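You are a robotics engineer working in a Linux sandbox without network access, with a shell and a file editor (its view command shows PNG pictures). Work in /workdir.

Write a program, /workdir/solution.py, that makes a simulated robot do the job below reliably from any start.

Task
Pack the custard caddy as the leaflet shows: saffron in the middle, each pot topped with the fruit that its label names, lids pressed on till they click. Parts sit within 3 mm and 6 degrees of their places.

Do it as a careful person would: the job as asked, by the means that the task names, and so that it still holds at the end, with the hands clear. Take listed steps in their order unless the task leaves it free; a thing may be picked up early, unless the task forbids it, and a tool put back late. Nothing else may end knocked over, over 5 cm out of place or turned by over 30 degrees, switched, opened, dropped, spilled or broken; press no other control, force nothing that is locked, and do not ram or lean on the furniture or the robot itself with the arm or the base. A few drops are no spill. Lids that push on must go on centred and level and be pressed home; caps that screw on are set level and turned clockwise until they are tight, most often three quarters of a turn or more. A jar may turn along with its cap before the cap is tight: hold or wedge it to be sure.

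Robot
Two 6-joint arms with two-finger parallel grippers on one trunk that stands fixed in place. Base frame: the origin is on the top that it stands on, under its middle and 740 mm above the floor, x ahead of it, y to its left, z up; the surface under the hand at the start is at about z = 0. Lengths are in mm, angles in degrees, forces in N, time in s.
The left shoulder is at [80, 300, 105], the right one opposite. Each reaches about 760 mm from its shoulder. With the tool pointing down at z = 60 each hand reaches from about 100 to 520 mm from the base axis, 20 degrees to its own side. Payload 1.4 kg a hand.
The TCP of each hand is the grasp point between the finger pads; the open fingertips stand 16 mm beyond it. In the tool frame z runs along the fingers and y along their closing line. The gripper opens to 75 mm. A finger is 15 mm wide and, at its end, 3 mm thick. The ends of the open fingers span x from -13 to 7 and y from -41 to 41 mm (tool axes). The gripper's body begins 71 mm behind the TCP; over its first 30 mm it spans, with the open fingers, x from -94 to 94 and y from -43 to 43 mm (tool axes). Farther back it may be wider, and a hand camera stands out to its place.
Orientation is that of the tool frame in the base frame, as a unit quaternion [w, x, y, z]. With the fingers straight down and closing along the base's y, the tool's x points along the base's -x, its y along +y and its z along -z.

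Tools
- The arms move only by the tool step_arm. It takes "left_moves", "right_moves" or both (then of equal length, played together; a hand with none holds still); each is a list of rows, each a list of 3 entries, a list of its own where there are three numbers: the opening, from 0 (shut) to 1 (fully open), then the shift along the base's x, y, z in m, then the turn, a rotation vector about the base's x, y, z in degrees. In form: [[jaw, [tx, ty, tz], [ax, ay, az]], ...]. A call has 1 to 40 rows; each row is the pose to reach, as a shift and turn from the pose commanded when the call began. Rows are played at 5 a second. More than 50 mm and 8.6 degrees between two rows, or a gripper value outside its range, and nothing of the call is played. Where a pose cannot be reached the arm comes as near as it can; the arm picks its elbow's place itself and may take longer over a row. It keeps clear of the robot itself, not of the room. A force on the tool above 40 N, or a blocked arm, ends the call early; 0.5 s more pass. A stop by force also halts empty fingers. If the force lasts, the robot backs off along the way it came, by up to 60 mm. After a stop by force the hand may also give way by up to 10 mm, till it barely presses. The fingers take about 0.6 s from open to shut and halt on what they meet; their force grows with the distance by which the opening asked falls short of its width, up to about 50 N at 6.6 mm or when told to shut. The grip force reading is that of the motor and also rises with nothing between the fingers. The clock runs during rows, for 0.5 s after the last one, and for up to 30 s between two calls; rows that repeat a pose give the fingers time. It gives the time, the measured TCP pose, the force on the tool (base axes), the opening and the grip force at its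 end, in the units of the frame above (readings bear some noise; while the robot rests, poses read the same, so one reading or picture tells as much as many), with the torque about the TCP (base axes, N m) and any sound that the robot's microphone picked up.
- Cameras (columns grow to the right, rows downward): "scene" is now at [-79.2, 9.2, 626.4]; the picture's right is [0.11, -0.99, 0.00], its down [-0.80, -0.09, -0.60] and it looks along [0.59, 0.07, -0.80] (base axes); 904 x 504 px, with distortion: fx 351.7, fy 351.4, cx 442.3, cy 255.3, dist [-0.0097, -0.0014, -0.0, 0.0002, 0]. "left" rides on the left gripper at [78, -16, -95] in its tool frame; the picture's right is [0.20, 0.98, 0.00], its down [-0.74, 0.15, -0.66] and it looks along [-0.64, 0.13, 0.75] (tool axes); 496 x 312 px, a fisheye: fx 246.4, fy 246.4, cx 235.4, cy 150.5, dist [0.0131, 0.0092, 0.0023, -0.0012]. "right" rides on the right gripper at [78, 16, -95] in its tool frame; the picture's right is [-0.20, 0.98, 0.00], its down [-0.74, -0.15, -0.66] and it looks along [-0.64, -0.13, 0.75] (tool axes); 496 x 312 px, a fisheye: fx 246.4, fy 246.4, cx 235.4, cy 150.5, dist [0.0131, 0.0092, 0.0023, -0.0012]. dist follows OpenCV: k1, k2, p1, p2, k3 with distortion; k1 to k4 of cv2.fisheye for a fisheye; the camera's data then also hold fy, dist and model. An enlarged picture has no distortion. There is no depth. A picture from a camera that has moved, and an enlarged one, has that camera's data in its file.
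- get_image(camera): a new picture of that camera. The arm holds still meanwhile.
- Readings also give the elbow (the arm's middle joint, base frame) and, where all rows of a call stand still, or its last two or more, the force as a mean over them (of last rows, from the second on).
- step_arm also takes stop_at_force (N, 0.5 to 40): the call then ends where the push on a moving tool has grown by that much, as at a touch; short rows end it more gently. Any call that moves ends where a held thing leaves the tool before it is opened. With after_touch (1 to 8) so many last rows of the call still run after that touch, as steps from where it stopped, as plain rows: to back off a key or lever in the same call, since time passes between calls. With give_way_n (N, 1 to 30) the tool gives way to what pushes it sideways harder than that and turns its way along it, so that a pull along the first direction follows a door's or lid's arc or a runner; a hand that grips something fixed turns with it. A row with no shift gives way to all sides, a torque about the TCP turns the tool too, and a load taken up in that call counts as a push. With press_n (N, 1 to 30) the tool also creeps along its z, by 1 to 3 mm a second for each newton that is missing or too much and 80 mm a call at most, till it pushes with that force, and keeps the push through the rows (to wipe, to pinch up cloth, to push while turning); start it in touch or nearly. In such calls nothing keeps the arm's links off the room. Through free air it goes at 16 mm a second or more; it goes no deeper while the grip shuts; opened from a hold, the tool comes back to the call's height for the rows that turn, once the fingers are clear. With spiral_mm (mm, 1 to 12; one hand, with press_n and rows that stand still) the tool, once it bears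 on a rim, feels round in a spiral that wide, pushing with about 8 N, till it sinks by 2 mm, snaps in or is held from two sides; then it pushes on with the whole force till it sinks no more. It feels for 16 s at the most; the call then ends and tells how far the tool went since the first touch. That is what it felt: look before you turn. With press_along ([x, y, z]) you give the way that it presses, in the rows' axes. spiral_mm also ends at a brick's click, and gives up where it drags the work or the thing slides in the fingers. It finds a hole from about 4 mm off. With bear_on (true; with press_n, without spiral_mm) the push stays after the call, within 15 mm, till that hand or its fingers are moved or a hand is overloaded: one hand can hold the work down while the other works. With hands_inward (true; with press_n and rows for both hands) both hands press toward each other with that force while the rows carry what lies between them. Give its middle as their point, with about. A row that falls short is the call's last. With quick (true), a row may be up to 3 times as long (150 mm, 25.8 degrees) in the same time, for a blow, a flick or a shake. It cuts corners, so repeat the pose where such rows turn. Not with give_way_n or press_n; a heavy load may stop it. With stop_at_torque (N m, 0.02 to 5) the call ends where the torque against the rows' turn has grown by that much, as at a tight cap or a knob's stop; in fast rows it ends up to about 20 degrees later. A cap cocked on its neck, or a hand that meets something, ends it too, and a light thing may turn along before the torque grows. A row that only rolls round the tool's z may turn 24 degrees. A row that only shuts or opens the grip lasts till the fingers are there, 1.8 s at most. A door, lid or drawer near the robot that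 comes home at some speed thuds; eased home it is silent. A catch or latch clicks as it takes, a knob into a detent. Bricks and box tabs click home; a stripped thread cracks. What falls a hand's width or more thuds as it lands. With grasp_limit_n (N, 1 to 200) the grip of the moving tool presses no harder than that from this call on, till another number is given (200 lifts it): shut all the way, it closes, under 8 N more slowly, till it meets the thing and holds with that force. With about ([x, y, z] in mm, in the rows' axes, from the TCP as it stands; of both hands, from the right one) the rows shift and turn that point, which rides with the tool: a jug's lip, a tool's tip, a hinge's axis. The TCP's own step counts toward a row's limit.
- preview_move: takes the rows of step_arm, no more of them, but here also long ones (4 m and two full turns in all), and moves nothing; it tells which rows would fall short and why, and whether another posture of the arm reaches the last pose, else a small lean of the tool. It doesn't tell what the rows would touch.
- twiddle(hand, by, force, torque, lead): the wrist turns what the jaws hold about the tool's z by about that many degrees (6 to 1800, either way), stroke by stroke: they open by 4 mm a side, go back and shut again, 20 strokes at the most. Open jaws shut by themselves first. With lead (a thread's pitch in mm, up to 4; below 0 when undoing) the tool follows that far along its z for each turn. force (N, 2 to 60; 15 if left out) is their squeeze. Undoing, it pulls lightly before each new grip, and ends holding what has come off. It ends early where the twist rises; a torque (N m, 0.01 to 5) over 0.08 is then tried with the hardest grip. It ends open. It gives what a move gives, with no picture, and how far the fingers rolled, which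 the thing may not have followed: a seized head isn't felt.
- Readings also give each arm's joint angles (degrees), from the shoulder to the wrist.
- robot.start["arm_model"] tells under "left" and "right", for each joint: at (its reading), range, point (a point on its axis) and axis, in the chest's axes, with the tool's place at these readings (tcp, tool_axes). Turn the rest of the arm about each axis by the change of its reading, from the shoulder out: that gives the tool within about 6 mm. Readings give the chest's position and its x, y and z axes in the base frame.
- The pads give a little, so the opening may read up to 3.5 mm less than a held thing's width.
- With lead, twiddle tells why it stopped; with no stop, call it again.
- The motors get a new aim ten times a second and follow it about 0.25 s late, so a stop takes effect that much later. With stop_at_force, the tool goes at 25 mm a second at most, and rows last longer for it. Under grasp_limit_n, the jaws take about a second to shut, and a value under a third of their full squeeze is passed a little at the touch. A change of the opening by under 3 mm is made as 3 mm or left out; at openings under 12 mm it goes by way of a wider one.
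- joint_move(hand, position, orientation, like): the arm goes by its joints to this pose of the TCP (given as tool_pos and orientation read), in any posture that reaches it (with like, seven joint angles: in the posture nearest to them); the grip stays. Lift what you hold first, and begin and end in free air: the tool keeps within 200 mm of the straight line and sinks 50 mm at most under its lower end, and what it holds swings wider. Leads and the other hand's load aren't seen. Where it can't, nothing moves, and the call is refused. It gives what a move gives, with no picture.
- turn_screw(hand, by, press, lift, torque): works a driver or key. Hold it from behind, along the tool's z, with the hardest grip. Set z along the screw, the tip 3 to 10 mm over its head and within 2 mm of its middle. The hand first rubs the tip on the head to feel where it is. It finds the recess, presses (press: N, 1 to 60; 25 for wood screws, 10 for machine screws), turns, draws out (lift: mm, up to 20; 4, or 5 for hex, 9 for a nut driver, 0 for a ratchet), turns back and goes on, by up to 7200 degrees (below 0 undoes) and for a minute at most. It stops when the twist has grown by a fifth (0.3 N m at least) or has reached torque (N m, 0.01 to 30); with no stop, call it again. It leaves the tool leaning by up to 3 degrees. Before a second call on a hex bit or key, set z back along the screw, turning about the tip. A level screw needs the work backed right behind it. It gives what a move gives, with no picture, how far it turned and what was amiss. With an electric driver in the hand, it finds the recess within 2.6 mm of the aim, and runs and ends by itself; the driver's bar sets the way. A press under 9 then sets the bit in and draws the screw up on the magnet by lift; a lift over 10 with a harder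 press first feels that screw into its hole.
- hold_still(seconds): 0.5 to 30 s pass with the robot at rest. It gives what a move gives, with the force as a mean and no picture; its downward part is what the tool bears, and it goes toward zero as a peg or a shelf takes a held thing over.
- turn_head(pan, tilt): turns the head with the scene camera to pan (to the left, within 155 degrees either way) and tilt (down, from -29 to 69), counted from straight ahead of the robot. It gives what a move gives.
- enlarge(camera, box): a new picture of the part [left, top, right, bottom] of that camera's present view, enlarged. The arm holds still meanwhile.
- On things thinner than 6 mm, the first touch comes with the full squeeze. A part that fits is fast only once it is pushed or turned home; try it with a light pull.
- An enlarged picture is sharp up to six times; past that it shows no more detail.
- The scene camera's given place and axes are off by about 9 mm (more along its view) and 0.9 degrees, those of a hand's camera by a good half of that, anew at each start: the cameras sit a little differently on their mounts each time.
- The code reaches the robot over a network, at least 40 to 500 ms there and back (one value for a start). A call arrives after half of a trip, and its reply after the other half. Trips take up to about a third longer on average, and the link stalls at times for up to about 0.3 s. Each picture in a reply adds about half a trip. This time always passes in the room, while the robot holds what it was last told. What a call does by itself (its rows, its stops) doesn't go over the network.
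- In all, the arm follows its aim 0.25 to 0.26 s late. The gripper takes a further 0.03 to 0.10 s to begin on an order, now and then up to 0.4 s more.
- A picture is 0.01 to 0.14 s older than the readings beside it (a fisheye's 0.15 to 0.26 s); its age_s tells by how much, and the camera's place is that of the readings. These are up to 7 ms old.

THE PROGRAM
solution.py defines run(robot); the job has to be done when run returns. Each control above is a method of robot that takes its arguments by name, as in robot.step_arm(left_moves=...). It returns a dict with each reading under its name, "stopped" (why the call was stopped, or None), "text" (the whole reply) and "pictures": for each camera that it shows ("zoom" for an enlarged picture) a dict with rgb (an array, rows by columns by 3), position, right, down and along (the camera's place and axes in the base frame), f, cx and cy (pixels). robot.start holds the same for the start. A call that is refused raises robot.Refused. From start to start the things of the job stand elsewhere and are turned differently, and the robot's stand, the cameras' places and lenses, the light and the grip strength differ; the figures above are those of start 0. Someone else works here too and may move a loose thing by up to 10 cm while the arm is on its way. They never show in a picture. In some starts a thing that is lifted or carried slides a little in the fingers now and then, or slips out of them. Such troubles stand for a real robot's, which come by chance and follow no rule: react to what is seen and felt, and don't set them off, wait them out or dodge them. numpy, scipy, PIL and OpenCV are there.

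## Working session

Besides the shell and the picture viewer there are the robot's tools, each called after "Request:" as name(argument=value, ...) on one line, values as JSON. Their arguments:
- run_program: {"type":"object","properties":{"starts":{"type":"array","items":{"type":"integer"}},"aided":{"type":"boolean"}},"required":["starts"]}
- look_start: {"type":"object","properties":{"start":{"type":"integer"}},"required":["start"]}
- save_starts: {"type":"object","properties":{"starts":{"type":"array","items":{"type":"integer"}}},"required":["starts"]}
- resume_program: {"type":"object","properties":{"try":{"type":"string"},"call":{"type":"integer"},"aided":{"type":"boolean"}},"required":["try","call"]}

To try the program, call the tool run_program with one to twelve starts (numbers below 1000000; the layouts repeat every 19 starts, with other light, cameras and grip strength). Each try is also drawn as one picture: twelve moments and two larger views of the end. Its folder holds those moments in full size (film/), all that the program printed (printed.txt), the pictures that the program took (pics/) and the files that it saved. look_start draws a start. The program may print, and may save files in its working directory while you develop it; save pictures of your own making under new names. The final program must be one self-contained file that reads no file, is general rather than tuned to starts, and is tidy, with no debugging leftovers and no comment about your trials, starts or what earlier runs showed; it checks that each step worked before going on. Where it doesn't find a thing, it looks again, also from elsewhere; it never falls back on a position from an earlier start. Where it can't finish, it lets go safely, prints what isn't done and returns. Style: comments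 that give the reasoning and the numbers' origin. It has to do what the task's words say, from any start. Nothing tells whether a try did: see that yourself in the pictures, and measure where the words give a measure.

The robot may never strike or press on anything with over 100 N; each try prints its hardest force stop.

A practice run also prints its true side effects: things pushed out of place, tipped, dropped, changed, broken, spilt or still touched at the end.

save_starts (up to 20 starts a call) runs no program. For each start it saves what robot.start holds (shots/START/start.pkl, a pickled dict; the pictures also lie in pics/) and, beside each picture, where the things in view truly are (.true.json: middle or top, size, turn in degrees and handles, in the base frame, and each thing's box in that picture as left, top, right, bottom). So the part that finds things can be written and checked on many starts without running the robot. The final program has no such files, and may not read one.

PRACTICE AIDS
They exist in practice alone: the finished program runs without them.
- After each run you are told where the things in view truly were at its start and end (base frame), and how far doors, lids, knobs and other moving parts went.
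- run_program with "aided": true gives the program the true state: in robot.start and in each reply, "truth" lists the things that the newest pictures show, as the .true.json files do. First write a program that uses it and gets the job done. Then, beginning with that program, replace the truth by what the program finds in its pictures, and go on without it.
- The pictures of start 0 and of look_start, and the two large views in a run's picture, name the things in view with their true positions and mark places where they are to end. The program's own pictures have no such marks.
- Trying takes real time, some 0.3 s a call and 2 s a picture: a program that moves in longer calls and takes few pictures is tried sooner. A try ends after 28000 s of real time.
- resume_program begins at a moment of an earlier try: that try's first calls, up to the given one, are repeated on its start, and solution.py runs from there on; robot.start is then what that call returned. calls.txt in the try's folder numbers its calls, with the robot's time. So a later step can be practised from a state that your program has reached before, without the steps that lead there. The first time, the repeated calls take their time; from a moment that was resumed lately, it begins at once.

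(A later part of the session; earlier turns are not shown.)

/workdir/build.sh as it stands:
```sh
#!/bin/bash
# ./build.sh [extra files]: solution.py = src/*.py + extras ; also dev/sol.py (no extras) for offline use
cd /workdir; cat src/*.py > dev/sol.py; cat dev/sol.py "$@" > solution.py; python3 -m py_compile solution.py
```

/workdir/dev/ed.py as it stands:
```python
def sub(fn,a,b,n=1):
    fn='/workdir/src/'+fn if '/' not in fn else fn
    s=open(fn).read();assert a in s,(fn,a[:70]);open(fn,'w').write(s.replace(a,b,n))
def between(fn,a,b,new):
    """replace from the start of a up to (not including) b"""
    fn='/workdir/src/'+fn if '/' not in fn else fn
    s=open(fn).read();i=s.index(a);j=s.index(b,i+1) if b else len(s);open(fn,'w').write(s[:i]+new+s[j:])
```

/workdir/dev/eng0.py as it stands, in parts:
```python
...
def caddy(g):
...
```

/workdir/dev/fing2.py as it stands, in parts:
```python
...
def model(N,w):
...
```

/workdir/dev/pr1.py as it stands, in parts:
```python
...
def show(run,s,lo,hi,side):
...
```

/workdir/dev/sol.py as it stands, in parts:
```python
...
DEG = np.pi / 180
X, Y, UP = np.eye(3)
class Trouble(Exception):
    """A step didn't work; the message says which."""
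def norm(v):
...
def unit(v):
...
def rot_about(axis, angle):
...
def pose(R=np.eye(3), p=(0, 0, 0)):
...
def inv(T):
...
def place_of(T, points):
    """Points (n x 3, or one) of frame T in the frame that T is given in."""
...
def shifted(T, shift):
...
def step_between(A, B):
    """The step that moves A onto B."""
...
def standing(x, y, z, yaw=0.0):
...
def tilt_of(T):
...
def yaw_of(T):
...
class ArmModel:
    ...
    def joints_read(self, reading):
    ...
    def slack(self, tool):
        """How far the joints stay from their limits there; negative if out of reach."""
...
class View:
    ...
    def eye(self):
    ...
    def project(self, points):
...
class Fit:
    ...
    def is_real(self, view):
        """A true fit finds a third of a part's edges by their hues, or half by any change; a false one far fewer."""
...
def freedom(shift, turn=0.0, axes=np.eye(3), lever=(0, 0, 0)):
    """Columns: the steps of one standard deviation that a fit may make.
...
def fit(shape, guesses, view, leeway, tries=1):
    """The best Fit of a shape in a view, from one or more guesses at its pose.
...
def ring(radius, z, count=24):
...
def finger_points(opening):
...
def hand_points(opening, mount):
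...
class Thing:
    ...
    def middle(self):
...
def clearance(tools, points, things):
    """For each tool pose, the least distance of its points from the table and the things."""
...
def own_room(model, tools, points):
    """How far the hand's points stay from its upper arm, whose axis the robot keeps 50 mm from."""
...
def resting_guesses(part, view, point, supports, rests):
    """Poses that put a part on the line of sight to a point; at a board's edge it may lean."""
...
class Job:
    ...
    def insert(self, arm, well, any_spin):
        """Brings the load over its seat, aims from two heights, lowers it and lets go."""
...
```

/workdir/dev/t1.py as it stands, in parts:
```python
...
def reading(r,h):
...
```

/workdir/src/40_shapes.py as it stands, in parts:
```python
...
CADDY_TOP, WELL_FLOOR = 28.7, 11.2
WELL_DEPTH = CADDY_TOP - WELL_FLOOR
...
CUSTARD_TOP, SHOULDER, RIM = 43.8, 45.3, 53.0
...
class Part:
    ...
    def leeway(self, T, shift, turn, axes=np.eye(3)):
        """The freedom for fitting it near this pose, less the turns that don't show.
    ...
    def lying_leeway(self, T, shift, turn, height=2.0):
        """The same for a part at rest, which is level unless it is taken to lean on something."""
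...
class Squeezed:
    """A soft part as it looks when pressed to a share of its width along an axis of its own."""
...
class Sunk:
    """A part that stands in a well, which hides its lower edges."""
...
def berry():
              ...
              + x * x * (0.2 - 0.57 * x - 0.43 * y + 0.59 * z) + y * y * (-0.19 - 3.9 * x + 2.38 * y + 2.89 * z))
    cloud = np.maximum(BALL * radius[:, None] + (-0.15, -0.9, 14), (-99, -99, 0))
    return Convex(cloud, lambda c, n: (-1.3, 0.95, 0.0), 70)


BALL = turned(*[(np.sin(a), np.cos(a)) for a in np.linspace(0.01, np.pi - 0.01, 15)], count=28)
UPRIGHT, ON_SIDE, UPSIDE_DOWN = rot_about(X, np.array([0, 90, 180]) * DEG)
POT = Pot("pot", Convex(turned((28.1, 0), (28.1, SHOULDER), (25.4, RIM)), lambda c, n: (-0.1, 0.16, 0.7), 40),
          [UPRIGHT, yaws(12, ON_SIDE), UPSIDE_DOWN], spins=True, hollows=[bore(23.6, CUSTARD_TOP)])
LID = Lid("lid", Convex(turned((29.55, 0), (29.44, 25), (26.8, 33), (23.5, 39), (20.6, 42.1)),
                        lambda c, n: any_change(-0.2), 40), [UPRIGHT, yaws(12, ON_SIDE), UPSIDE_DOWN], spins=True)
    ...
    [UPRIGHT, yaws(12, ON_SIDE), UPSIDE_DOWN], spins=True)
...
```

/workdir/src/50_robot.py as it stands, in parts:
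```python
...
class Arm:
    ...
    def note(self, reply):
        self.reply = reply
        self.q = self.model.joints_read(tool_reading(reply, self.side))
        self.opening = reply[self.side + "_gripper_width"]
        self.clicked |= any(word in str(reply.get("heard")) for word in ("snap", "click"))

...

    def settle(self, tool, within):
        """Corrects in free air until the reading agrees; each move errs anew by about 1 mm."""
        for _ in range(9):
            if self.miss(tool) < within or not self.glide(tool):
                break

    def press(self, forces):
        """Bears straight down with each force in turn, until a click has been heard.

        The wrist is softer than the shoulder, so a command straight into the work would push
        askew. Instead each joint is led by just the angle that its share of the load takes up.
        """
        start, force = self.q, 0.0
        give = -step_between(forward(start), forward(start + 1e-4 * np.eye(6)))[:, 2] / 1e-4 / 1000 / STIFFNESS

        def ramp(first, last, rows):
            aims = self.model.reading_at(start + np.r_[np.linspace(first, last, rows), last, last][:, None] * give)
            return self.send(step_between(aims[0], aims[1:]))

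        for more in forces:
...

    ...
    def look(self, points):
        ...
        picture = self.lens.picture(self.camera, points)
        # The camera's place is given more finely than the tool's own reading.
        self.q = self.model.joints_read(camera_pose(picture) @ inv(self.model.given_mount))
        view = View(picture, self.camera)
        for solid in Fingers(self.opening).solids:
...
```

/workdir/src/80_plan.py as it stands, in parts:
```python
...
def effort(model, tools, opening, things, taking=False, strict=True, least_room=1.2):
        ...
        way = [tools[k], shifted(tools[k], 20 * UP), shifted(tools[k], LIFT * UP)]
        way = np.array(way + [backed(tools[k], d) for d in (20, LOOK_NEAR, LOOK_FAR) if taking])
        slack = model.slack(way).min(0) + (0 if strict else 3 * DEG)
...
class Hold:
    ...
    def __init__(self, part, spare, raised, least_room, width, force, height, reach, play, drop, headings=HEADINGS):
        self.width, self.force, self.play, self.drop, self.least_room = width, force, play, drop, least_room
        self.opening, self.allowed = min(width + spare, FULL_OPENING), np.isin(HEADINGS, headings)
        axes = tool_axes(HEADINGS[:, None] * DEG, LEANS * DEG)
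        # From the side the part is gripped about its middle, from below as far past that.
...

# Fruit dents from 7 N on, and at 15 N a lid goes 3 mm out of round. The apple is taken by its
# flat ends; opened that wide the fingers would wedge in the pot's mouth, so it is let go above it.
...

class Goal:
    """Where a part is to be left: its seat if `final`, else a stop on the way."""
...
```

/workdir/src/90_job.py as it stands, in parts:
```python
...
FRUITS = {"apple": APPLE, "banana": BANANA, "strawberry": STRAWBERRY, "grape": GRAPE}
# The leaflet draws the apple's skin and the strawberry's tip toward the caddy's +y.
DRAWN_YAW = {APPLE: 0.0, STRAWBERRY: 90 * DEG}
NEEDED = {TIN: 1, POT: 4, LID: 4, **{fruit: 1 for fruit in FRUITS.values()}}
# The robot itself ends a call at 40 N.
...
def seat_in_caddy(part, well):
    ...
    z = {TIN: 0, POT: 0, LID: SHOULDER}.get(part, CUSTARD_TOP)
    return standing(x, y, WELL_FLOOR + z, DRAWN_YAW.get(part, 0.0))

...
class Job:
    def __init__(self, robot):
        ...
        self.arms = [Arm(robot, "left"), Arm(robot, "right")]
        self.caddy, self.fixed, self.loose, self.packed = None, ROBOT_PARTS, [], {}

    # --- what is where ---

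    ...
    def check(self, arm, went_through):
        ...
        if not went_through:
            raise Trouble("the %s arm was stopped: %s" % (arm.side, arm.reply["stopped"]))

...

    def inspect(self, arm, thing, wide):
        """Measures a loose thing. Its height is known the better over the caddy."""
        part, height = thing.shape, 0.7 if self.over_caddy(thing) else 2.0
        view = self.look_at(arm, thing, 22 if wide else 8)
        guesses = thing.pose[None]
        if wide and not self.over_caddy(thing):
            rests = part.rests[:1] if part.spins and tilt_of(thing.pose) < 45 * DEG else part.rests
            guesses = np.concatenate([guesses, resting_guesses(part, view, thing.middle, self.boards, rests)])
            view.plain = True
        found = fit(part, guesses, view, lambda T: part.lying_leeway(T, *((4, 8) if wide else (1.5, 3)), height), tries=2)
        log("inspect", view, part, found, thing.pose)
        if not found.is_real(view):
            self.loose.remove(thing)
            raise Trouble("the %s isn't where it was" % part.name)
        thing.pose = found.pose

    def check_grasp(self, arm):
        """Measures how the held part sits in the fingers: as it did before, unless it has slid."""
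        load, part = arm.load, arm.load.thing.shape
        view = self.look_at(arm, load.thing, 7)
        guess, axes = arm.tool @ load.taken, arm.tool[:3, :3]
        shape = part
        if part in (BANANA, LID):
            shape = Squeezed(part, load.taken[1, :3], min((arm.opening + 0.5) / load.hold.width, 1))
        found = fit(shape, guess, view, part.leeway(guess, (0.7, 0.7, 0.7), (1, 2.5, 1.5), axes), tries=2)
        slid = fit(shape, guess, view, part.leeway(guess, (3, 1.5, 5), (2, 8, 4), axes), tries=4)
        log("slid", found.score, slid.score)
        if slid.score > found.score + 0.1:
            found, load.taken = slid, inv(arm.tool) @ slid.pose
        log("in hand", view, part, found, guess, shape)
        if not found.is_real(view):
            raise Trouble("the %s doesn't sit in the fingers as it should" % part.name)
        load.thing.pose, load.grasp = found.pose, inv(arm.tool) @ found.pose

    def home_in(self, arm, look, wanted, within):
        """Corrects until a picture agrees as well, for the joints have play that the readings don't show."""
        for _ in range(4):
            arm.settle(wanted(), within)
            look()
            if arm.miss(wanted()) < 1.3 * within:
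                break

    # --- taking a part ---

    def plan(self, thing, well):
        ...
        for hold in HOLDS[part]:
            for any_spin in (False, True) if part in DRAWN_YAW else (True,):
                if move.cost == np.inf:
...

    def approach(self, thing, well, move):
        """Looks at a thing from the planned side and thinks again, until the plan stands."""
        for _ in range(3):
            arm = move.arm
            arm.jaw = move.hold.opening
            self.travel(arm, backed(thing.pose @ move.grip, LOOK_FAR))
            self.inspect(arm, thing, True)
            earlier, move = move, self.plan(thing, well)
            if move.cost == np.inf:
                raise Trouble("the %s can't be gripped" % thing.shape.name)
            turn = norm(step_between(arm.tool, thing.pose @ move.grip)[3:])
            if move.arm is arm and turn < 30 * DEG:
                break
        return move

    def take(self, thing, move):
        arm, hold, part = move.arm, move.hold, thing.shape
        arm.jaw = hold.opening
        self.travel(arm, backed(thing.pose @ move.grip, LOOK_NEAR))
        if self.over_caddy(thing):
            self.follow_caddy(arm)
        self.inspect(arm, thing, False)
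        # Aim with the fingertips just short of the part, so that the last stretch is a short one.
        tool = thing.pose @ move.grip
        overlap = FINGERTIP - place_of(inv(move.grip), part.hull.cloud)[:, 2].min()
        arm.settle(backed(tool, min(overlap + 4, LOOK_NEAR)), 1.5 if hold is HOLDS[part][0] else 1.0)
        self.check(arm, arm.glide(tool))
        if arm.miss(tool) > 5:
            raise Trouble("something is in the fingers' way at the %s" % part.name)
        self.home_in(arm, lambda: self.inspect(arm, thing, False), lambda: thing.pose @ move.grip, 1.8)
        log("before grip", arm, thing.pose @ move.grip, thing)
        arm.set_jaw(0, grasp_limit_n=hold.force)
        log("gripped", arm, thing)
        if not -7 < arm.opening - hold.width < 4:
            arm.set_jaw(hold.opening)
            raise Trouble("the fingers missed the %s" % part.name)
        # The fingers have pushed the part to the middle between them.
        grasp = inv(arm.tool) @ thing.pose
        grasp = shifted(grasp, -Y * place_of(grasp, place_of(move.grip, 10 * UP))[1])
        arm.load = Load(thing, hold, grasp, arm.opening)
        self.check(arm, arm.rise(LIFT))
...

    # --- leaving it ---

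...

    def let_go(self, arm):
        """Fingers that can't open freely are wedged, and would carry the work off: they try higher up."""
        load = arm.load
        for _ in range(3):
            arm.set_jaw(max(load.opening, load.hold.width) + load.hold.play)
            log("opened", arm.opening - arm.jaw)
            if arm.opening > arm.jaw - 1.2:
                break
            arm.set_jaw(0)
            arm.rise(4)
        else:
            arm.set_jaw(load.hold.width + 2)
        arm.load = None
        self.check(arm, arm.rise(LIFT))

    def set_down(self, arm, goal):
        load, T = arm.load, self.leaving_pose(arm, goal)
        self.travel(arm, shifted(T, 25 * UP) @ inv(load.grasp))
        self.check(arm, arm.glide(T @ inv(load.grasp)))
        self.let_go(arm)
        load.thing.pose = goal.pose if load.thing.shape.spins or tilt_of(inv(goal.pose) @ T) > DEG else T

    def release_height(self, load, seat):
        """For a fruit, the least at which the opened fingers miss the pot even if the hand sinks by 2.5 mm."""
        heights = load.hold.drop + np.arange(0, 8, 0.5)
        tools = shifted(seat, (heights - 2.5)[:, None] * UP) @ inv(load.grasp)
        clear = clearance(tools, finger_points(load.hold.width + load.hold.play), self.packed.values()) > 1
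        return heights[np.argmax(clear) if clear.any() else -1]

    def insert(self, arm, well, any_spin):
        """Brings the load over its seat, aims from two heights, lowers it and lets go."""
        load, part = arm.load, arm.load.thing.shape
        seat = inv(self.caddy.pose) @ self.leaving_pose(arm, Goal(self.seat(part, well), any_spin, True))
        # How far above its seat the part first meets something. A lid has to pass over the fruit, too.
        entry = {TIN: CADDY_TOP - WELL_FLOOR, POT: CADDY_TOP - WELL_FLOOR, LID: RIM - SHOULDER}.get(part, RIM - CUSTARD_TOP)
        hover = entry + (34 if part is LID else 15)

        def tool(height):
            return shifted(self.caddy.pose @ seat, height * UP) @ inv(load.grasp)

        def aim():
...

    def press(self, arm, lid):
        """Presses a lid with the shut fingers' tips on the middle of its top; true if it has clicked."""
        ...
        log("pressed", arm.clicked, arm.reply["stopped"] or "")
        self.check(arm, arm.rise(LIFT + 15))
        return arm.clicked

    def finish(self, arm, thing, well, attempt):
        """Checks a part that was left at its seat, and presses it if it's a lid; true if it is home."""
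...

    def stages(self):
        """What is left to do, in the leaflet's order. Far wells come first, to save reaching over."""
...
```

```bash
cd /workdir && cat > tmp/s4.py <<'E'
import sys;sys.path.insert(0,'dev')
from rp import *
VV=pickle.load(open('tmp/sv.pkl','rb'));h=STRAWBERRY.hull
print(STRAWBERRY.solid.middle,(h.areas@h.centres)/h.areas.sum())
A=[];B=[]
for v,T,tag,i in VV:
    for a in (130,-128,-60,60,180):
        m=place_of(T,STRAWBERRY.solid.middle);r=rot_about(UP,a*DEG)@T[:3,:3];g=pose(r,m-r@STRAWBERRY.solid.middle)
        f=fit(STRAWBERRY,g,v,freedom((2,2,.1),(0,0,3)));D=inv(T)@f.pose
        if abs(a)==130 or a==-128: A.append(np.eye(2)-D[:2,:2]);B.append(D[:2,3])
c=np.linalg.lstsq(np.vstack(A),np.concatenate(B),rcond=None)[0];print(c,norm(np.array(B)).mean(),norm(np.array(B)-np.array(A)@c).mean())
E
python3 tmp/s4.py
```

```text
[ 0.074 -0.274 14.77 ] [-0.373 -0.935 14.9  ]
[-0.379 -1.006] 2.0767860627579457 0.89662184351045
```

```bash
cd /workdir && awk '$1>=292 && $1<=326' runs/027_start2/trace.txt | cut -c1-170; python3 dev/pr4.py 27 2 316 324 2>&1 | tail -3; cat dev/pr4.py | head -20
```

```text
292 placed banana sc 0.79 sh 1.00 d [ 0.2 -1.5  0.2] [ 0.2 -0.1  0. ] tilt 0 (0.79 0.79) TRUE tilt 0 z [55.0, 71.0] local [51.9 49.6 63. ] yaw -133 seen [51.5 50.1 63.3] 
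292 plan grape grape cost 6.7 right final (True, True, 0) lean 15 at [ 206. -406.   11.]
295 inspect grape sc 0.73 sh 1.00 d [-0.6 -2.  -1.5] [  0.    0.  -10.9] tilt 0
297 inspect grape sc 0.89 sh 1.00 d [ 0.5  1.6 -0.8] [ 0.   0.  -5.7] tilt 0
301 inspect grape sc 0.91 sh 1.00 d [-0.5 -1.2  1.8] [0.  0.  4.6] tilt 0
304 inspect grape sc 0.91 sh 1.00 d [ 0.1  1.2 -0.4] [0.  0.  2.9] tilt 0
306 inspect grape sc 0.89 sh 1.00 d [ 0.7 -0.1  0.1] [0.  0.  0.3] tilt 0
306 before grip [ 0.2 -0.1 -0.8] [ 0.  -0.2 -0.7] F [0.1, 0.5, 0.1] w 43.2   
307 gripped w 21.5 f 3.3
309 in hand grape sc 0.88 sh 0.50 d [ 0.6 -0.8  0.9] [-0.   0.   1.6] tilt 0 (0.88 0.98)
312 in hand grape sc 0.94 sh 0.48 d [-0.1 -0.1  2.5] [0.  0.  6.4] tilt 0 (0.84 0.94)
313 caddy caddy sc 0.74 sh 0.46 d [-0.6  1.6 -0.1] [0.1 0.  0.2] tilt 0
315 in hand grape sc 0.97 sh 0.50 d [ 0.1 -0.1 -0.1] [ 0.  -0.   0.7] tilt 0 (0.97 0.97)
316 caddy caddy sc 0.73 sh 0.49 d [0.1 0.  0.4] [-0. -0. -0.] tilt 0
320 caddy caddy sc 0.74 sh 0.46 d [ 0.5 -0.9 -0.3] [-0.1 -0.  -0.1] tilt 0
320 down [-0.8  0.4 -0. ] [-0.2  0.  -0.1] F [-0.9, -0.9, -0.4] w 21.5 4.0  
323 caddy caddy sc 0.72 sh 0.42 d [-0.2 -0.   0.1] [ 0.1 -0.   0. ] tilt 0
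324 placed grape sc 0.71 sh 0.94 d [ 7.3 -7.2  2.5] [ 0.   0.  20.8] tilt 0 (0.24 0.71) TRUE tilt 76 z [48.0, 84.0] local [ 58.3 -43.5  66. ] yaw -37 seen [ 57.3 -42.7  6
324 plan grape grape cost 7.1 right final (True, True, 0) lean 15 at [291. -78.  68.]
326 inspect grape sc 0.73 sh 1.00 d [-1.  -2.1 -0.2] [ 0.   0.  -6.2] tilt 0
    t=[(x['name'].split()[-1],x['centre'],x['tilt'],x['foot_top_z']) for x in q.get('truth',[]) if norm(np.array(x['centre'][:2])-[float(a[5]),float(a[6])])<15]
                                                                                                                                         ~^^^
IndexError: list index out of range
from rp import *
a=sys.argv;r=rec(int(a[1]),int(a[2]));last=None
for k,(name,kw,q) in enumerate(r['log'],1):
    if int(a[3])<=k<=int(a[4]):
        side=[s for s in('left','right') if s+'_moves' in kw];s=side[0] if side else None
        t=[(x['name'].split()[-1],x['centre'],x['tilt'],x['foot_top_z']) for x in q.get('truth',[]) if norm(np.array(x['centre'][:2])-[float(a[5]),float(a[6])])<15]
        print(k,name[:4],('jaw %.0f dz %.1f z %.1f w %.1f ff %.1f Fz %.1f'%(kw[s+'_moves'][-1][0]*75,kw[s+'_moves'][-1][1][2]*1000,q[s+'_tool_pos'][2],q[s+'_gripper_width'],q[s+'_finger_force'],q[s+'_force'][2])) if s else '',q.get('heard',''),q.get('stopped') or '',str(t).replace('.0','') if t!=last else '');last=t
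```

```bash
cd /workdir && cp -r src tmp/src_bak5 && python3 - <<'E'
import sys;sys.path.insert(0,'dev')
from ed import *
sub('40_shapes.py','(-0.15, -0.9, 14)','(0.05, -0.4, 14)')
sub('40_shapes.py','''BALL = turned''','''def leafiness(view, T):
    """A third of how much greener than chance the picture is where the strawberry's leaves would show.

    Its outline is a rounded triangle; only the leaves tell which corner is the tip.
    """
    def colours(points):
        pixels = view.project(place_of(T, points))
        return cv2.remap(view.colours(2), pixels[None].astype(np.float32), None, cv2.INTER_LINEAR)[0]
    leaves = np.vstack([ring(2, 0, 6), ring(4.5, 0, 12)]) @ ON_SIDE.T + (2.7, -14.5, 15.5)
    light, red, _ = (colours(leaves) - np.median(colours(9 * BALL + 14 * UP), 0)).T
    facing = -unit(place_of(inv(T), view.eye))[1]
    return (np.mean((red < -0.5) & (light < 0.6)) - 0.3) * np.clip(facing + 0.25, 0, 0.3)


BALL = turned''')
# robot
between('50_robot.py','    def settle(self, tool, within):','    def press(self, forces)','''    def settle(self, tool, within):
        """Corrects until the reading agrees, each move erring anew by about 1 mm; false if blocked.

        Corrections that take no effect add up to a push. Friction can swallow 6 mm of them;
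        at 8 mm something is in the way, and they are taken back.
        """
        swallowed = np.zeros(6)
        for _ in range(9):
            if self.miss(tool) < within:
                break
            if not self.glide(tool):
                return False
            swallowed += step_between(self.tool, tool)
            if norm(swallowed[:3]) > 8:
                self.send(-swallowed * [[0.5], [1], [1]])
                return False
        return True

''')
sub('50_robot.py','''        self.q = self.model.joints_read(tool_reading(reply, self.side))
''','''        self.q = self.read = self.model.joints_read(tool_reading(reply, self.side))
''')
sub('50_robot.py','''        # The camera's place is given more finely than the tool's own reading.
        self.q = self.model.joints_read(camera_pose(picture) @ inv(self.model.given_mount))
''','''        # The camera's place is a second reading of the arm, about as noisy as the first.
        self.q = (self.read + self.model.joints_read(camera_pose(picture) @ inv(self.model.given_mount))) / 2
''')
# plan
sub('80_plan.py','''(20, LOOK_NEAR, LOOK_FAR) if taking])''','''(20, LOOK_NEAR) if taking])''')
between('80_plan.py','# Fruit dents from 7 N on','class Goal:','''# Fruit dents from 7 N on, and at 15 N a lid goes 3 mm out of round. The apple is best taken by its
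# flat ends; across, only friction holds it. Pots and tin are pushed a little past their seats,
# which the soft arm takes up.
#                     width, force, height, reach, play, drop
HOLDS = {TIN: holds(TIN, 36, 20, 33, 7, 12, -1.5),
         POT: holds(POT, 56, 20, 37, 12, 12, -1.5),
         LID: holds(LID, 59, 4, 16, 10, 10, 2.5),
         BANANA: holds(BANANA, 29, 3, 10, 4.5, 4.5, 1.5),
         GRAPE: holds(GRAPE, 23, 3, 11, 5.5, 7, 1),
         STRAWBERRY: holds(STRAWBERRY, 30, 3, 14.5, 5.5, 5, 1),
         APPLE: sorted(holds(APPLE, 36, 3, 11.5, 3, 6, 5, (90, 270)) + holds(APPLE, 22, 3, 7, 3, 7, 1.5, (0, 180)),
                       key=lambda hold: hold.least_room < 0)}


''')
# job
sub('90_job.py','''# The leaflet draws the apple's skin and the strawberry's tip toward the caddy's +y.
DRAWN_YAW = {APPLE: 0.0, STRAWBERRY: 90 * DEG}
''','''# The leaflet draws the apple's skin and the strawberry's tip toward the caddy's +y.
TURNED_AS_DRAWN = (APPLE, STRAWBERRY)
''')
sub('90_job.py',"WELL_FLOOR + z, DRAWN_YAW.get(part, 0.0))","WELL_FLOOR + z)")
sub('90_job.py',"if part in DRAWN_YAW else","if part in TURNED_AS_DRAWN else")
between('90_job.py','    def inspect(self, arm, thing, wide):','    # --- taking a part ---','''    def inspect(self, arm, thing, wide):
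        """Measures a loose thing. Its height is known the better over the caddy."""
        part, height = thing.shape, 0.7 if self.over_caddy(thing) else 2.0
        view = self.look_at(arm, thing, 22 if wide else 8)
        guesses = thing.pose[None]
        if wide and not self.over_caddy(thing):
            rests = part.rests[:1] if part.spins and tilt_of(thing.pose) < 45 * DEG else part.rests
            guesses = np.concatenate([guesses, resting_guesses(part, view, thing.middle, self.boards, rests)])
            view.plain = True
        fits = [fit(self.shown(thing), T, view, part.lying_leeway(T, *((4, 8) if wide else (1.5, 3)), height), tries=2)
                for T in guesses]
        found = max(fits, key=lambda f: f.score * f.shown + (leafiness(view, f.pose) if part is STRAWBERRY else 0))
        log("inspect", view, part, found, thing.pose)
        if not found.is_real(view):
            self.loose.remove(thing)
            raise Trouble("the %s isn't where it was" % part.name)
        thing.pose = found.pose

    def shown(self, thing):
        sunk = self.over_caddy(thing) and thing.pose[2, 3] < CADDY_TOP - 5
        return Sunk(thing.shape) if sunk and thing.shape in (TIN, POT) else thing.shape

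    def check_grasp(self, arm):
        """Measures how the held part sits in the fingers: as it did before, unless it is seen to have slid."""
        load, part = arm.load, arm.load.thing.shape
        view = self.look_at(arm, load.thing, 7)
        guess, axes = arm.tool @ load.taken, arm.tool[:3, :3]
        shape = part
        if part in (BANANA, LID):
            shape = Squeezed(part, load.taken[1, :3], min((arm.opening + 0.5) / load.hold.width, 1))
        found = fit(shape, guess, view, part.leeway(guess, (0.7, 0.7, 0.7), (1, 2.5, 1.5), axes), tries=2)
        slid = fit(shape, guess, view, part.leeway(guess, (3, 1.5, 5), (2, 8, 4), axes), tries=4)
        log("slid", found.score, slid.score)
        if slid.score > found.score + 0.1 and slid.is_real(view):
            found, load.taken = slid, inv(arm.tool) @ slid.pose
        log("in hand", view, part, found, guess, shape)
        if not found.is_real(view):
            raise Trouble("the %s doesn't sit in the fingers as it should" % part.name)
        load.thing.pose, load.grasp = found.pose, inv(arm.tool) @ found.pose

    def home_in(self, arm, look, wanted, within):
        """Corrects until a picture from that very place agrees as well; false if the hand is blocked."""
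        for _ in range(4):
            if not arm.settle(wanted(), within):
                return False
            look()
            if arm.miss(wanted()) < 1.3 * within:
                break
        return True

''')
between('90_job.py','    def approach(self, thing, well, move):','    # --- leaving it ---','''    def approach(self, thing, well, move):
        """Looks at a thing from the planned side and thinks again, until the plan stands."""
        for _ in range(3):
            arm = move.arm
            arm.jaw = move.hold.opening
            tools = np.array([backed(thing.pose @ move.grip, d) for d in np.linspace(LOOK_FAR, LOOK_NEAR, 5)])
            room = clearance(tools, hand_points(arm.jaw, arm.model.mount), self.around(thing))
            room = np.minimum(room, own_room(arm.model, tools, hand_points(arm.jaw, arm.model.mount)))
            self.travel(arm, next(iter(tools[(arm.model.slack(tools) > 0) & (room > 5)]), tools[-1]))
            self.inspect(arm, thing, True)
            move = self.plan(thing, well)
            if move.cost == np.inf or (
                    move.arm is arm and norm(step_between(arm.tool, thing.pose @ move.grip)[3:]) < 30 * DEG):
                break
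        return move

    def grip(self, arm, thing, hold):
        """Shuts the fingers, which pushes the part to the middle between them."""
        arm.set_jaw(0, grasp_limit_n=hold.force)
        log("gripped", arm, thing)
        if not -7 < arm.opening - hold.width < 4:
            arm.set_jaw(hold.width + hold.play)
            raise Trouble("the fingers missed the %s" % thing.shape.name)
        grasp = inv(arm.tool) @ thing.pose
        arm.load = Load(thing, hold, shifted(grasp, -Y * place_of(grasp, hold.height * UP)[1]), arm.opening)

    def take(self, thing, move):
        arm, hold, part = move.arm, move.hold, thing.shape
        arm.jaw = hold.opening
        self.travel(arm, backed(thing.pose @ move.grip, LOOK_NEAR))
        if self.over_caddy(thing):
            self.follow_caddy(arm)
        self.inspect(arm, thing, False)
        # Aim with the fingertips just short of the part, so that the last stretch is a short one.
        tool = thing.pose @ move.grip
        overlap = FINGERTIP - place_of(inv(move.grip), part.hull.cloud)[:, 2].min()
        if not (arm.settle(backed(tool, min(overlap + 4, LOOK_NEAR)), 1.5 if hold is HOLDS[part][0] else 1.0)
                and arm.glide(tool) and arm.miss(tool) < 5
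                and self.home_in(arm, lambda: self.inspect(arm, thing, False), lambda: thing.pose @ move.grip, 1.8)):
            # Drawn together, fingers that were pushed against something come free without carrying it off.
            arm.set_jaw(hold.width + 3, grasp_limit_n=6)
            raise Trouble("something is in the fingers' way at the %s" % part.name)
        log("before grip", arm, thing.pose @ move.grip, thing)
        self.grip(arm, thing, hold)
        self.check(arm, arm.rise(LIFT))
        self.check_grasp(arm)

''')
sub('80_plan.py','''        self.opening, self.allowed = min(width + spare, FULL_OPENING), np.isin(HEADINGS, headings)
''','''        self.height, self.opening = height, min(width + spare, FULL_OPENING)
        self.allowed = np.isin(HEADINGS, headings)
''')
between('90_job.py','    def let_go(self, arm):','    def press(self, arm, lid):','''    def let_go(self, arm):
        """Fingers that can't open freely are wedged, and would carry the work off: they try higher up."""
        load = arm.load
        for _ in range(3):
            arm.set_jaw(max(load.opening, load.hold.width) + load.hold.play)
            log("opened", arm.opening - arm.jaw)
            if arm.opening > arm.jaw - 1.2:
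                break
            arm.set_jaw(0)
            arm.rise(4)
        else:
            arm.set_jaw(load.hold.width + 2)
        arm.load = None

    def set_down(self, arm, goal):
        load, T = arm.load, self.leaving_pose(arm, goal)
        self.travel(arm, shifted(T, 25 * UP) @ inv(load.grasp))
        self.check(arm, arm.glide(T @ inv(load.grasp)))
        self.let_go(arm)
        load.thing.pose = goal.pose if load.thing.shape.spins or tilt_of(inv(goal.pose) @ T) > DEG else T
        self.check(arm, arm.rise(LIFT))

    def release_height(self, load, seat):
        """The least at which the opened fingers miss the pot even if the hand sinks by 2.5 mm.

        A round fruit that fell even that far would roll, so it is always let go at its lowest.
        """
        heights = load.hold.drop + np.arange(0, 8, 0.5)
        tools = shifted(seat, (heights - 2.5)[:, None] * UP) @ inv(load.grasp)
        clear = clearance(tools, finger_points(load.hold.width + load.hold.play), self.packed.values()) > 1
        return heights[0 if load.thing.shape.rolls else np.argmax(clear) if clear.any() else -1]

    def lay_fruit(self, arm, well, seat):
        """Nothing guides a fruit. It is measured as it lies between the opened fingers, and shifted if need be."""
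        fruit, hold = arm.load.thing, arm.load.hold

        def tool():
            return shifted(self.caddy.pose @ seat, drop * UP) @ inv(arm.load.grasp)

        for tries_left in (3, 2, 1, 0):
            drop = self.release_height(arm.load, self.caddy.pose @ seat)
            self.check(arm, arm.glide(shifted(tool(), UP)))
            self.check(arm, self.home_in(arm, lambda: self.follow_caddy(arm), tool, 0.9))
            log("down", arm, tool(), drop)
            self.let_go(arm)
            beside = self.misplacement(arm, fruit, well)[0]
            # To hold again, the tips have to reach about to the middle; past the middle of a round fruit.
            above_middle = place_of(arm.tool, FINGERTIP * UP)[2] - fruit.middle[2]
            if not (1.5 < beside < 5 and above_middle < (-1 if fruit.shape.rolls else 2) and tries_left):
                return
            self.grip(arm, fruit, hold)

    def insert(self, arm, well, any_spin):
        """Brings the load over its seat, aims from two heights, lowers it and lets go."""
        load, part = arm.load, arm.load.thing.shape
        seat = inv(self.caddy.pose) @ self.leaving_pose(arm, Goal(self.seat(part, well), any_spin, True))
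        # How far above its seat the part first meets something. A lid has to pass over the fruit, too.
        entry = {TIN: WELL_DEPTH, POT: WELL_DEPTH, LID: RIM - SHOULDER}.get(part, RIM - CUSTARD_TOP)
        hover = entry + (34 if part is LID else 15)

        def tool(height):
            return shifted(self.caddy.pose @ seat, height * UP) @ inv(load.grasp)

        def aim():
            self.check_grasp(arm)
            self.follow_caddy(arm)
            self.leaving_pose(arm, Goal(self.caddy.pose @ seat, False, True))

        self.travel(arm, tool(hover))
        for _ in range(3):
            aim()
            self.check(arm, arm.glide(tool(entry + 4)))
            aim()
            if part in FRUITS.values():
                self.lay_fruit(arm, well, seat)
                break
            self.check(arm, arm.settle(tool(entry + 3), 1.0))
            log("above", arm, tool(entry + 3), "")
            self.check(arm, arm.glide(tool(load.hold.drop)))
            log("down", arm, tool(load.hold.drop), "")
            if arm.tool[2, 3] < tool(min(entry - 2, 5))[2, 3]:
                self.let_go(arm)
                break
            self.check(arm, arm.rise(entry + 10))
        else:
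            raise Trouble("the %s won't go in" % part.name)
        self.check(arm, arm.rise(LIFT))

    def misplacement(self, arm, thing, well):
        """How far a part that was just left lies beside its seat and above it, and its tilt; infinite if unseen."""
        part = thing.shape
        self.follow_caddy(arm)
        seat = self.seat(part, well)
        guess = thing.pose = standing(*seat[:3, 3], yaw_of(thing.pose))
        view, shape = self.look_at(arm, thing, 12), self.shown(thing)
        # A part that is in its well, or on its pot, can't be far off; a fruit only lies at a known height.
        shift, turn = ((1.5, 1.5, 0.4), (1, 1, 4)) if part in FRUITS.values() else ((0.6, 0.6, 1.5), 0.7)
        found = fit(shape, guess, view, part.leeway(guess, shift, turn), tries=3)
        astray = fit(shape, guess, view, part.leeway(guess, 3.5, 7), tries=5)
        log("slid", found.score, astray.score)
        found = astray if astray.score > found.score + 0.1 else found
        log("placed", view, part, found, guess)
        if not found.is_real(view):
            return np.full(3, np.inf)
        thing.pose = found.pose
        offset = thing.middle - place_of(seat, part.solid.middle)
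        return norm(offset[:2]), offset[2], tilt_of(inv(seat) @ found.pose)

''')
between('90_job.py','    def finish(self, arm, thing, well, attempt):','    def stages(self):','''    def finish(self, arm, thing, well):
        """Checks a part that was left at its seat, and presses it if it's a lid; true if it is home."""
        part = thing.shape
        if part is LID and arm.clicked:
            # It has caught as it was set on, so it needs no look, only the press.
            thing.pose = self.seat(part, well)
            return self.press(arm, thing)
        beside, above, tilt = self.misplacement(arm, thing, well)
        # Of the 3 mm allowed, a fruit keeps back the error in measuring; the others' seats centre them.
        sits = tilt < 5 * DEG and above < 4 and beside < (2.4 if part in FRUITS.values() else 3)
        return sits and (part is not LID or self.press(arm, thing) or self.press(arm, thing))

    def pack(self, part, well):
        """Brings a part to its seat; false if none of its kind can be gripped as things stand."""
        for attempt in range(8):
            things = [t for t in self.loose if t.shape is part]
            choices = [(self.plan(t, well), t) for t in list(filter(self.over_caddy, things)) or things]
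            if not choices:
                raise Trouble("no %s is in sight" % part.name)
            move, thing = min(choices, key=lambda c: c[0].cost)
            if move.cost == np.inf:
                return False
            log("plan", part, well, move, thing)
            move = self.approach(thing, well, move)
            if move.cost == np.inf:
                continue
            move.arm.clicked = False
            # Seen from this side, a part may turn out to be at its seat already.
            at_seat = norm(thing.pose[:3, 3] - self.seat(part, well)[:3, 3]) < 5
            if not (at_seat and self.finish(move.arm, thing, well)):
                self.take(thing, move)
                if not move.goal.final:
                    self.set_down(move.arm, move.goal)
                    continue
                self.insert(move.arm, well, move.goal.any_spin)
                if not self.finish(move.arm, thing, well):
                    continue
            self.loose.remove(thing)
            self.packed[part, well] = thing
            self.move_caddy(self.caddy.pose)
            return True
        raise Trouble("the %s doesn't come to sit right" % part.name)

''')
sub('90_job.py','''(arm.side, arm.reply["stopped"]))''','''(arm.side, arm.reply["stopped"] or "something is in its way"))''')
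E
./build.sh dev/trace.py; python3 tmp/a1.py
```

```text
[([445.0, -478.0, 11.0], -21.0, 0)]
4 [ 441.642 -454.473   11.306] -19.15852354962452 1.1488550036710132 [(array([348., 246.,   5.]), np.float64(92.0)), (array([ 365., -294.,    5.]), np.float64(92.0))] [('apple', array([ 442., -454.,   11.])), ('lid', array([ 324., -458.,   21.]))] [(array([570., -41., 142.]), np.float64(1.3999999999999844))]
[np.float64(inf), np.float64(1.4)] [np.float64(inf), np.float64(1.4)] [np.float64(5.3), np.float64(4.6)]
[np.float64(inf), np.float64(1.4)] [np.float64(inf), np.float64(1.4)] [np.float64(5.3), np.float64(4.6)]
[np.float64(inf), np.float64(1.1)] [np.float64(inf), np.float64(1.1)] [np.float64(3.0), np.float64(2.7)]
[np.float64(inf), np.float64(1.0)] [np.float64(inf), np.float64(1.0)] [np.float64(1.9), np.float64(1.9)]
[np.float64(inf), np.float64(3.2)] [np.float64(inf), np.float64(3.2)] [np.float64(3.8), np.float64(3.7)]
[np.float64(inf), np.float64(3.2)] [np.float64(inf), np.float64(3.2)] [np.float64(3.8), np.float64(3.7)]
[np.float64(inf), np.float64(1.6)] [np.float64(inf), np.float64(1.6)] [np.float64(3.8), np.float64(3.1)]
[np.float64(inf), np.float64(0.9)] [np.float64(inf), np.float64(0.9)] [np.float64(3.1), np.float64(3.1)]
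[np.float64(inf), np.float64(1.1)] [np.float64(inf), np.float64(1.1)] [np.float64(3.0), np.float64(2.7)]
[np.float64(inf), np.float64(1.6)] [np.float64(inf), np.float64(1.6)] [np.float64(3.8), np.float64(3.1)]
[([498.0, -217.0, 18.0], 18.0, 22)]
6 [ 510.086 -214.881   17.418] 16.94442735537421 21.339998065688413 [(array([370., 376.,   5.]), np.float64(92.0)), (array([ 376., -174.,    5.]), np.float64(91.0))] [('apple', array([ 510., -215.,   17.])), ('lid', array([ 504., -307.,   26.])), ('lid', array([ 429., -169.,   31.]))] [(array([583., 163., 142.]), np.float64(-0.7000000000000135))]
[np.float64(inf), np.float64(inf)] [np.float64(inf), np.float64(inf)] [np.float64(4.3), np.float64(inf)]
[np.float64(inf), np.float64(inf)] [np.float64(inf), np.float64(inf)] [np.float64(4.3), np.float64(inf)]
[np.float64(inf), np.float64(inf)] [np.float64(inf), np.float64(inf)] [np.float64(2.4), np.float64(5.4)]
[np.float64(inf), np.float64(inf)] [np.float64(inf), np.float64(inf)] [np.float64(1.5), np.float64(4.0)]
[np.float64(inf), np.float64(4.9)] [np.float64(inf), np.float64(1.4)] [np.float64(3.7), np.float64(6.7)]
[np.float64(inf), np.float64(3.9)] [np.float64(inf), np.float64(1.4)] [np.float64(3.7), np.float64(6.7)]
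[np.float64(inf), np.float64(2.5)] [np.float64(inf), np.float64(1.1)] [np.float64(2.9), np.float64(5.3)]
[np.float64(inf), np.float64(1.7)] [np.float64(inf), np.float64(0.9)] [np.float64(2.9), np.float64(4.9)]
[np.float64(inf), np.float64(inf)] [np.float64(inf), np.float64(inf)] [np.float64(2.4), np.float64(5.4)]
[np.float64(inf), np.float64(2.5)] [np.float64(inf), np.float64(1.0)] [np.float64(2.9), np.float64(5.3)]
```

```bash
cd /workdir && python3 - <<'E'
import sys;sys.path.insert(0,'dev')
from ed import *
between('90_job.py','    def finish(self, arm, thing, well):','    def stages(self):','''    def finish(self, arm, thing, well):
        """Checks a part that was left at its seat, and presses it if it's a lid. Is it home? None if unseen."""
        part = thing.shape
        if part is LID and any(a.clicked for a in self.arms):
            # It has caught as it was set on, so it needs no look, only the press.
            thing.pose = self.seat(part, well)
        else:
            beside, above, tilt = self.misplacement(arm, thing, well)
            # Of the 3 mm allowed, a fruit keeps back the error in measuring; the others' seats centre them.
            if tilt > 5 * DEG or above > 4 or beside > (2.4 if part in FRUITS.values() else 3):
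                return None if beside == np.inf else False
        if part is not LID or self.press(arm, thing) or self.press(arm, thing):
            self.silent.discard(well)
            return True
        # A lid that stays silent is set on anew once; after that it is left, and reported at the end.
        again = well in self.silent
        self.silent.add(well)
        return again

    def pack(self, part, well):
        """Brings a part to its seat; false if none of its kind can be gripped as things stand."""
        home = None
        for _ in range(8):
            things = [t for t in self.loose if t.shape is part]
            choices = [(self.plan(t, well), t) for t in list(filter(self.over_caddy, things)) or things]
            if not choices:
                raise Trouble("no %s is in sight" % part.name)
            move, thing = min(choices, key=lambda c: c[0].cost)
            if move.cost == np.inf:
                return False
            log("plan", part, well, move, thing)
            move = self.approach(thing, well, move)
            if move.cost == np.inf:
                continue
            # Seen from this side, a part may turn out to be at its seat already.
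            if home is None and norm(thing.pose[:3, 3] - self.seat(part, well)[:3, 3]) < 5:
                home = self.finish(move.arm, thing, well)
            if not home:
                self.take(thing, move)
                if not move.goal.final:
                    self.set_down(move.arm, move.goal)
                    continue
                self.insert(move.arm, well, move.goal.any_spin)
                home = self.finish(move.arm, thing, well)
            if home:
                self.loose.remove(thing)
                self.packed[part, well] = thing
                self.move_caddy(self.caddy.pose)
                for arm in self.arms:
                    arm.clicked = False
                return True
        raise Trouble("the %s doesn't come to sit right" % part.name)

''')
sub('90_job.py','''        self.check(arm, arm.rise(LIFT + 15))
        return arm.clicked''','''        self.check(arm, arm.rise(LIFT + 15))
        return any(a.clicked for a in self.arms)''')
sub('90_job.py','''ROBOT_PARTS, [], {}
''','''ROBOT_PARTS, [], {}
        self.silent = set()
''')
sub('90_job.py','''            move = self.plan(thing, well)
            if move.cost == np.inf or (
                    move.arm is arm and norm(step_between(arm.tool, thing.pose @ move.grip)[3:]) < 30 * DEG):
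                break
''','''            move = self.plan(thing, well)
            if move.cost == np.inf or (
                    move.arm is arm and norm(step_between(arm.tool, thing.pose @ move.grip)[3:]) < 30 * DEG):
                break
''')
E
echo "_RESUME=('/workdir/runs/027_start6/state_0284.pkl',284)" > tmp/res.py; ./build.sh dev/trace.py tmp/res.py
```

```text
(no output)
```

Request:
resume_program(try="027_start6", call=284, aided=true)

```text
start 6: the program ran to its end; ended at 1038 s after 224 calls; force stops 0; side effects: none; picture: runs/028_start6/film.png
truly, at the start (base frame, mm): custard caddy middle [364.0, 85.0, 15.0], turned -84.0 degrees; saffron tin middle [454.0, -62.0, 30.0], turned -4.0 degrees; custard pot middle [289.0, 553.0, 27.0], turned 175.0 degrees; custard pot middle [318.0, 387.0, 37.0], turned -10.0 degrees; custard pot middle [394.0, 554.0, 27.0], turned 20.0 degrees; custard pot middle [422.0, 413.0, 37.0], turned -113.0 degrees; ripe strawberry middle [199.0, -100.0, 14.0], turned -5.0 degrees; seedless grape middle [373.0, 226.0, 11.0], turned -179.0 degrees; apple piece middle [498.0, -217.0, 18.0], turned 18.0 degrees; banana slice middle [231.0, 454.0, 14.0], turned -94.0 degrees; dome lid middle [337.0, -214.0, 32.0], turned -105.0 degrees; dome lid middle [351.0, -362.0, 22.0], turned 58.0 degrees; dome lid middle [418.0, -171.0, 32.0], turned 90.0 degrees; dome lid middle [491.0, -310.0, 27.0], turned -68.0 degrees; lemon wedge middle [368.0, 283.0, 20.0], turned 175.0 degrees; pot board middle [368.0, 375.0, 5.0], turned -90.0 degrees
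truly, at the end (base frame, mm): custard caddy middle [364.0, 85.0, 15.0], turned -84.0 degrees; saffron tin middle [366.0, 86.0, 31.0], turned 18.0 degrees; custard pot middle [421.0, 41.0, 38.0], turned 97.0 degrees; custard pot middle [411.0, 140.0, 38.0], turned -49.0 degrees; custard pot middle [311.0, 131.0, 38.0], turned -48.0 degrees; custard pot middle [321.0, 31.0, 38.0], turned -171.0 degrees; ripe strawberry middle [311.0, 131.0, 69.0], turned 15.0 degrees; seedless grape middle [322.0, 30.0, 66.0], turned -156.0 degrees; apple piece middle [413.0, 140.0, 66.0], turned -84.0 degrees; banana slice middle [420.0, 41.0, 63.0], turned 154.0 degrees; dome lid middle [321.0, 31.0, 80.0], turned -38.0 degrees; dome lid middle [421.0, 41.0, 80.0], turned 161.0 degrees; dome lid middle [312.0, 131.0, 80.0], turned 92.0 degrees; dome lid middle [411.0, 140.0, 79.0], turned 27.0 degrees; pot board middle [368.0, 375.0, 5.0], turned -90.0 degrees; lemon wedge middle [368.0, 283.0, 20.0], turned 175.0 degrees
calls 508 real 418 cpu 51
```

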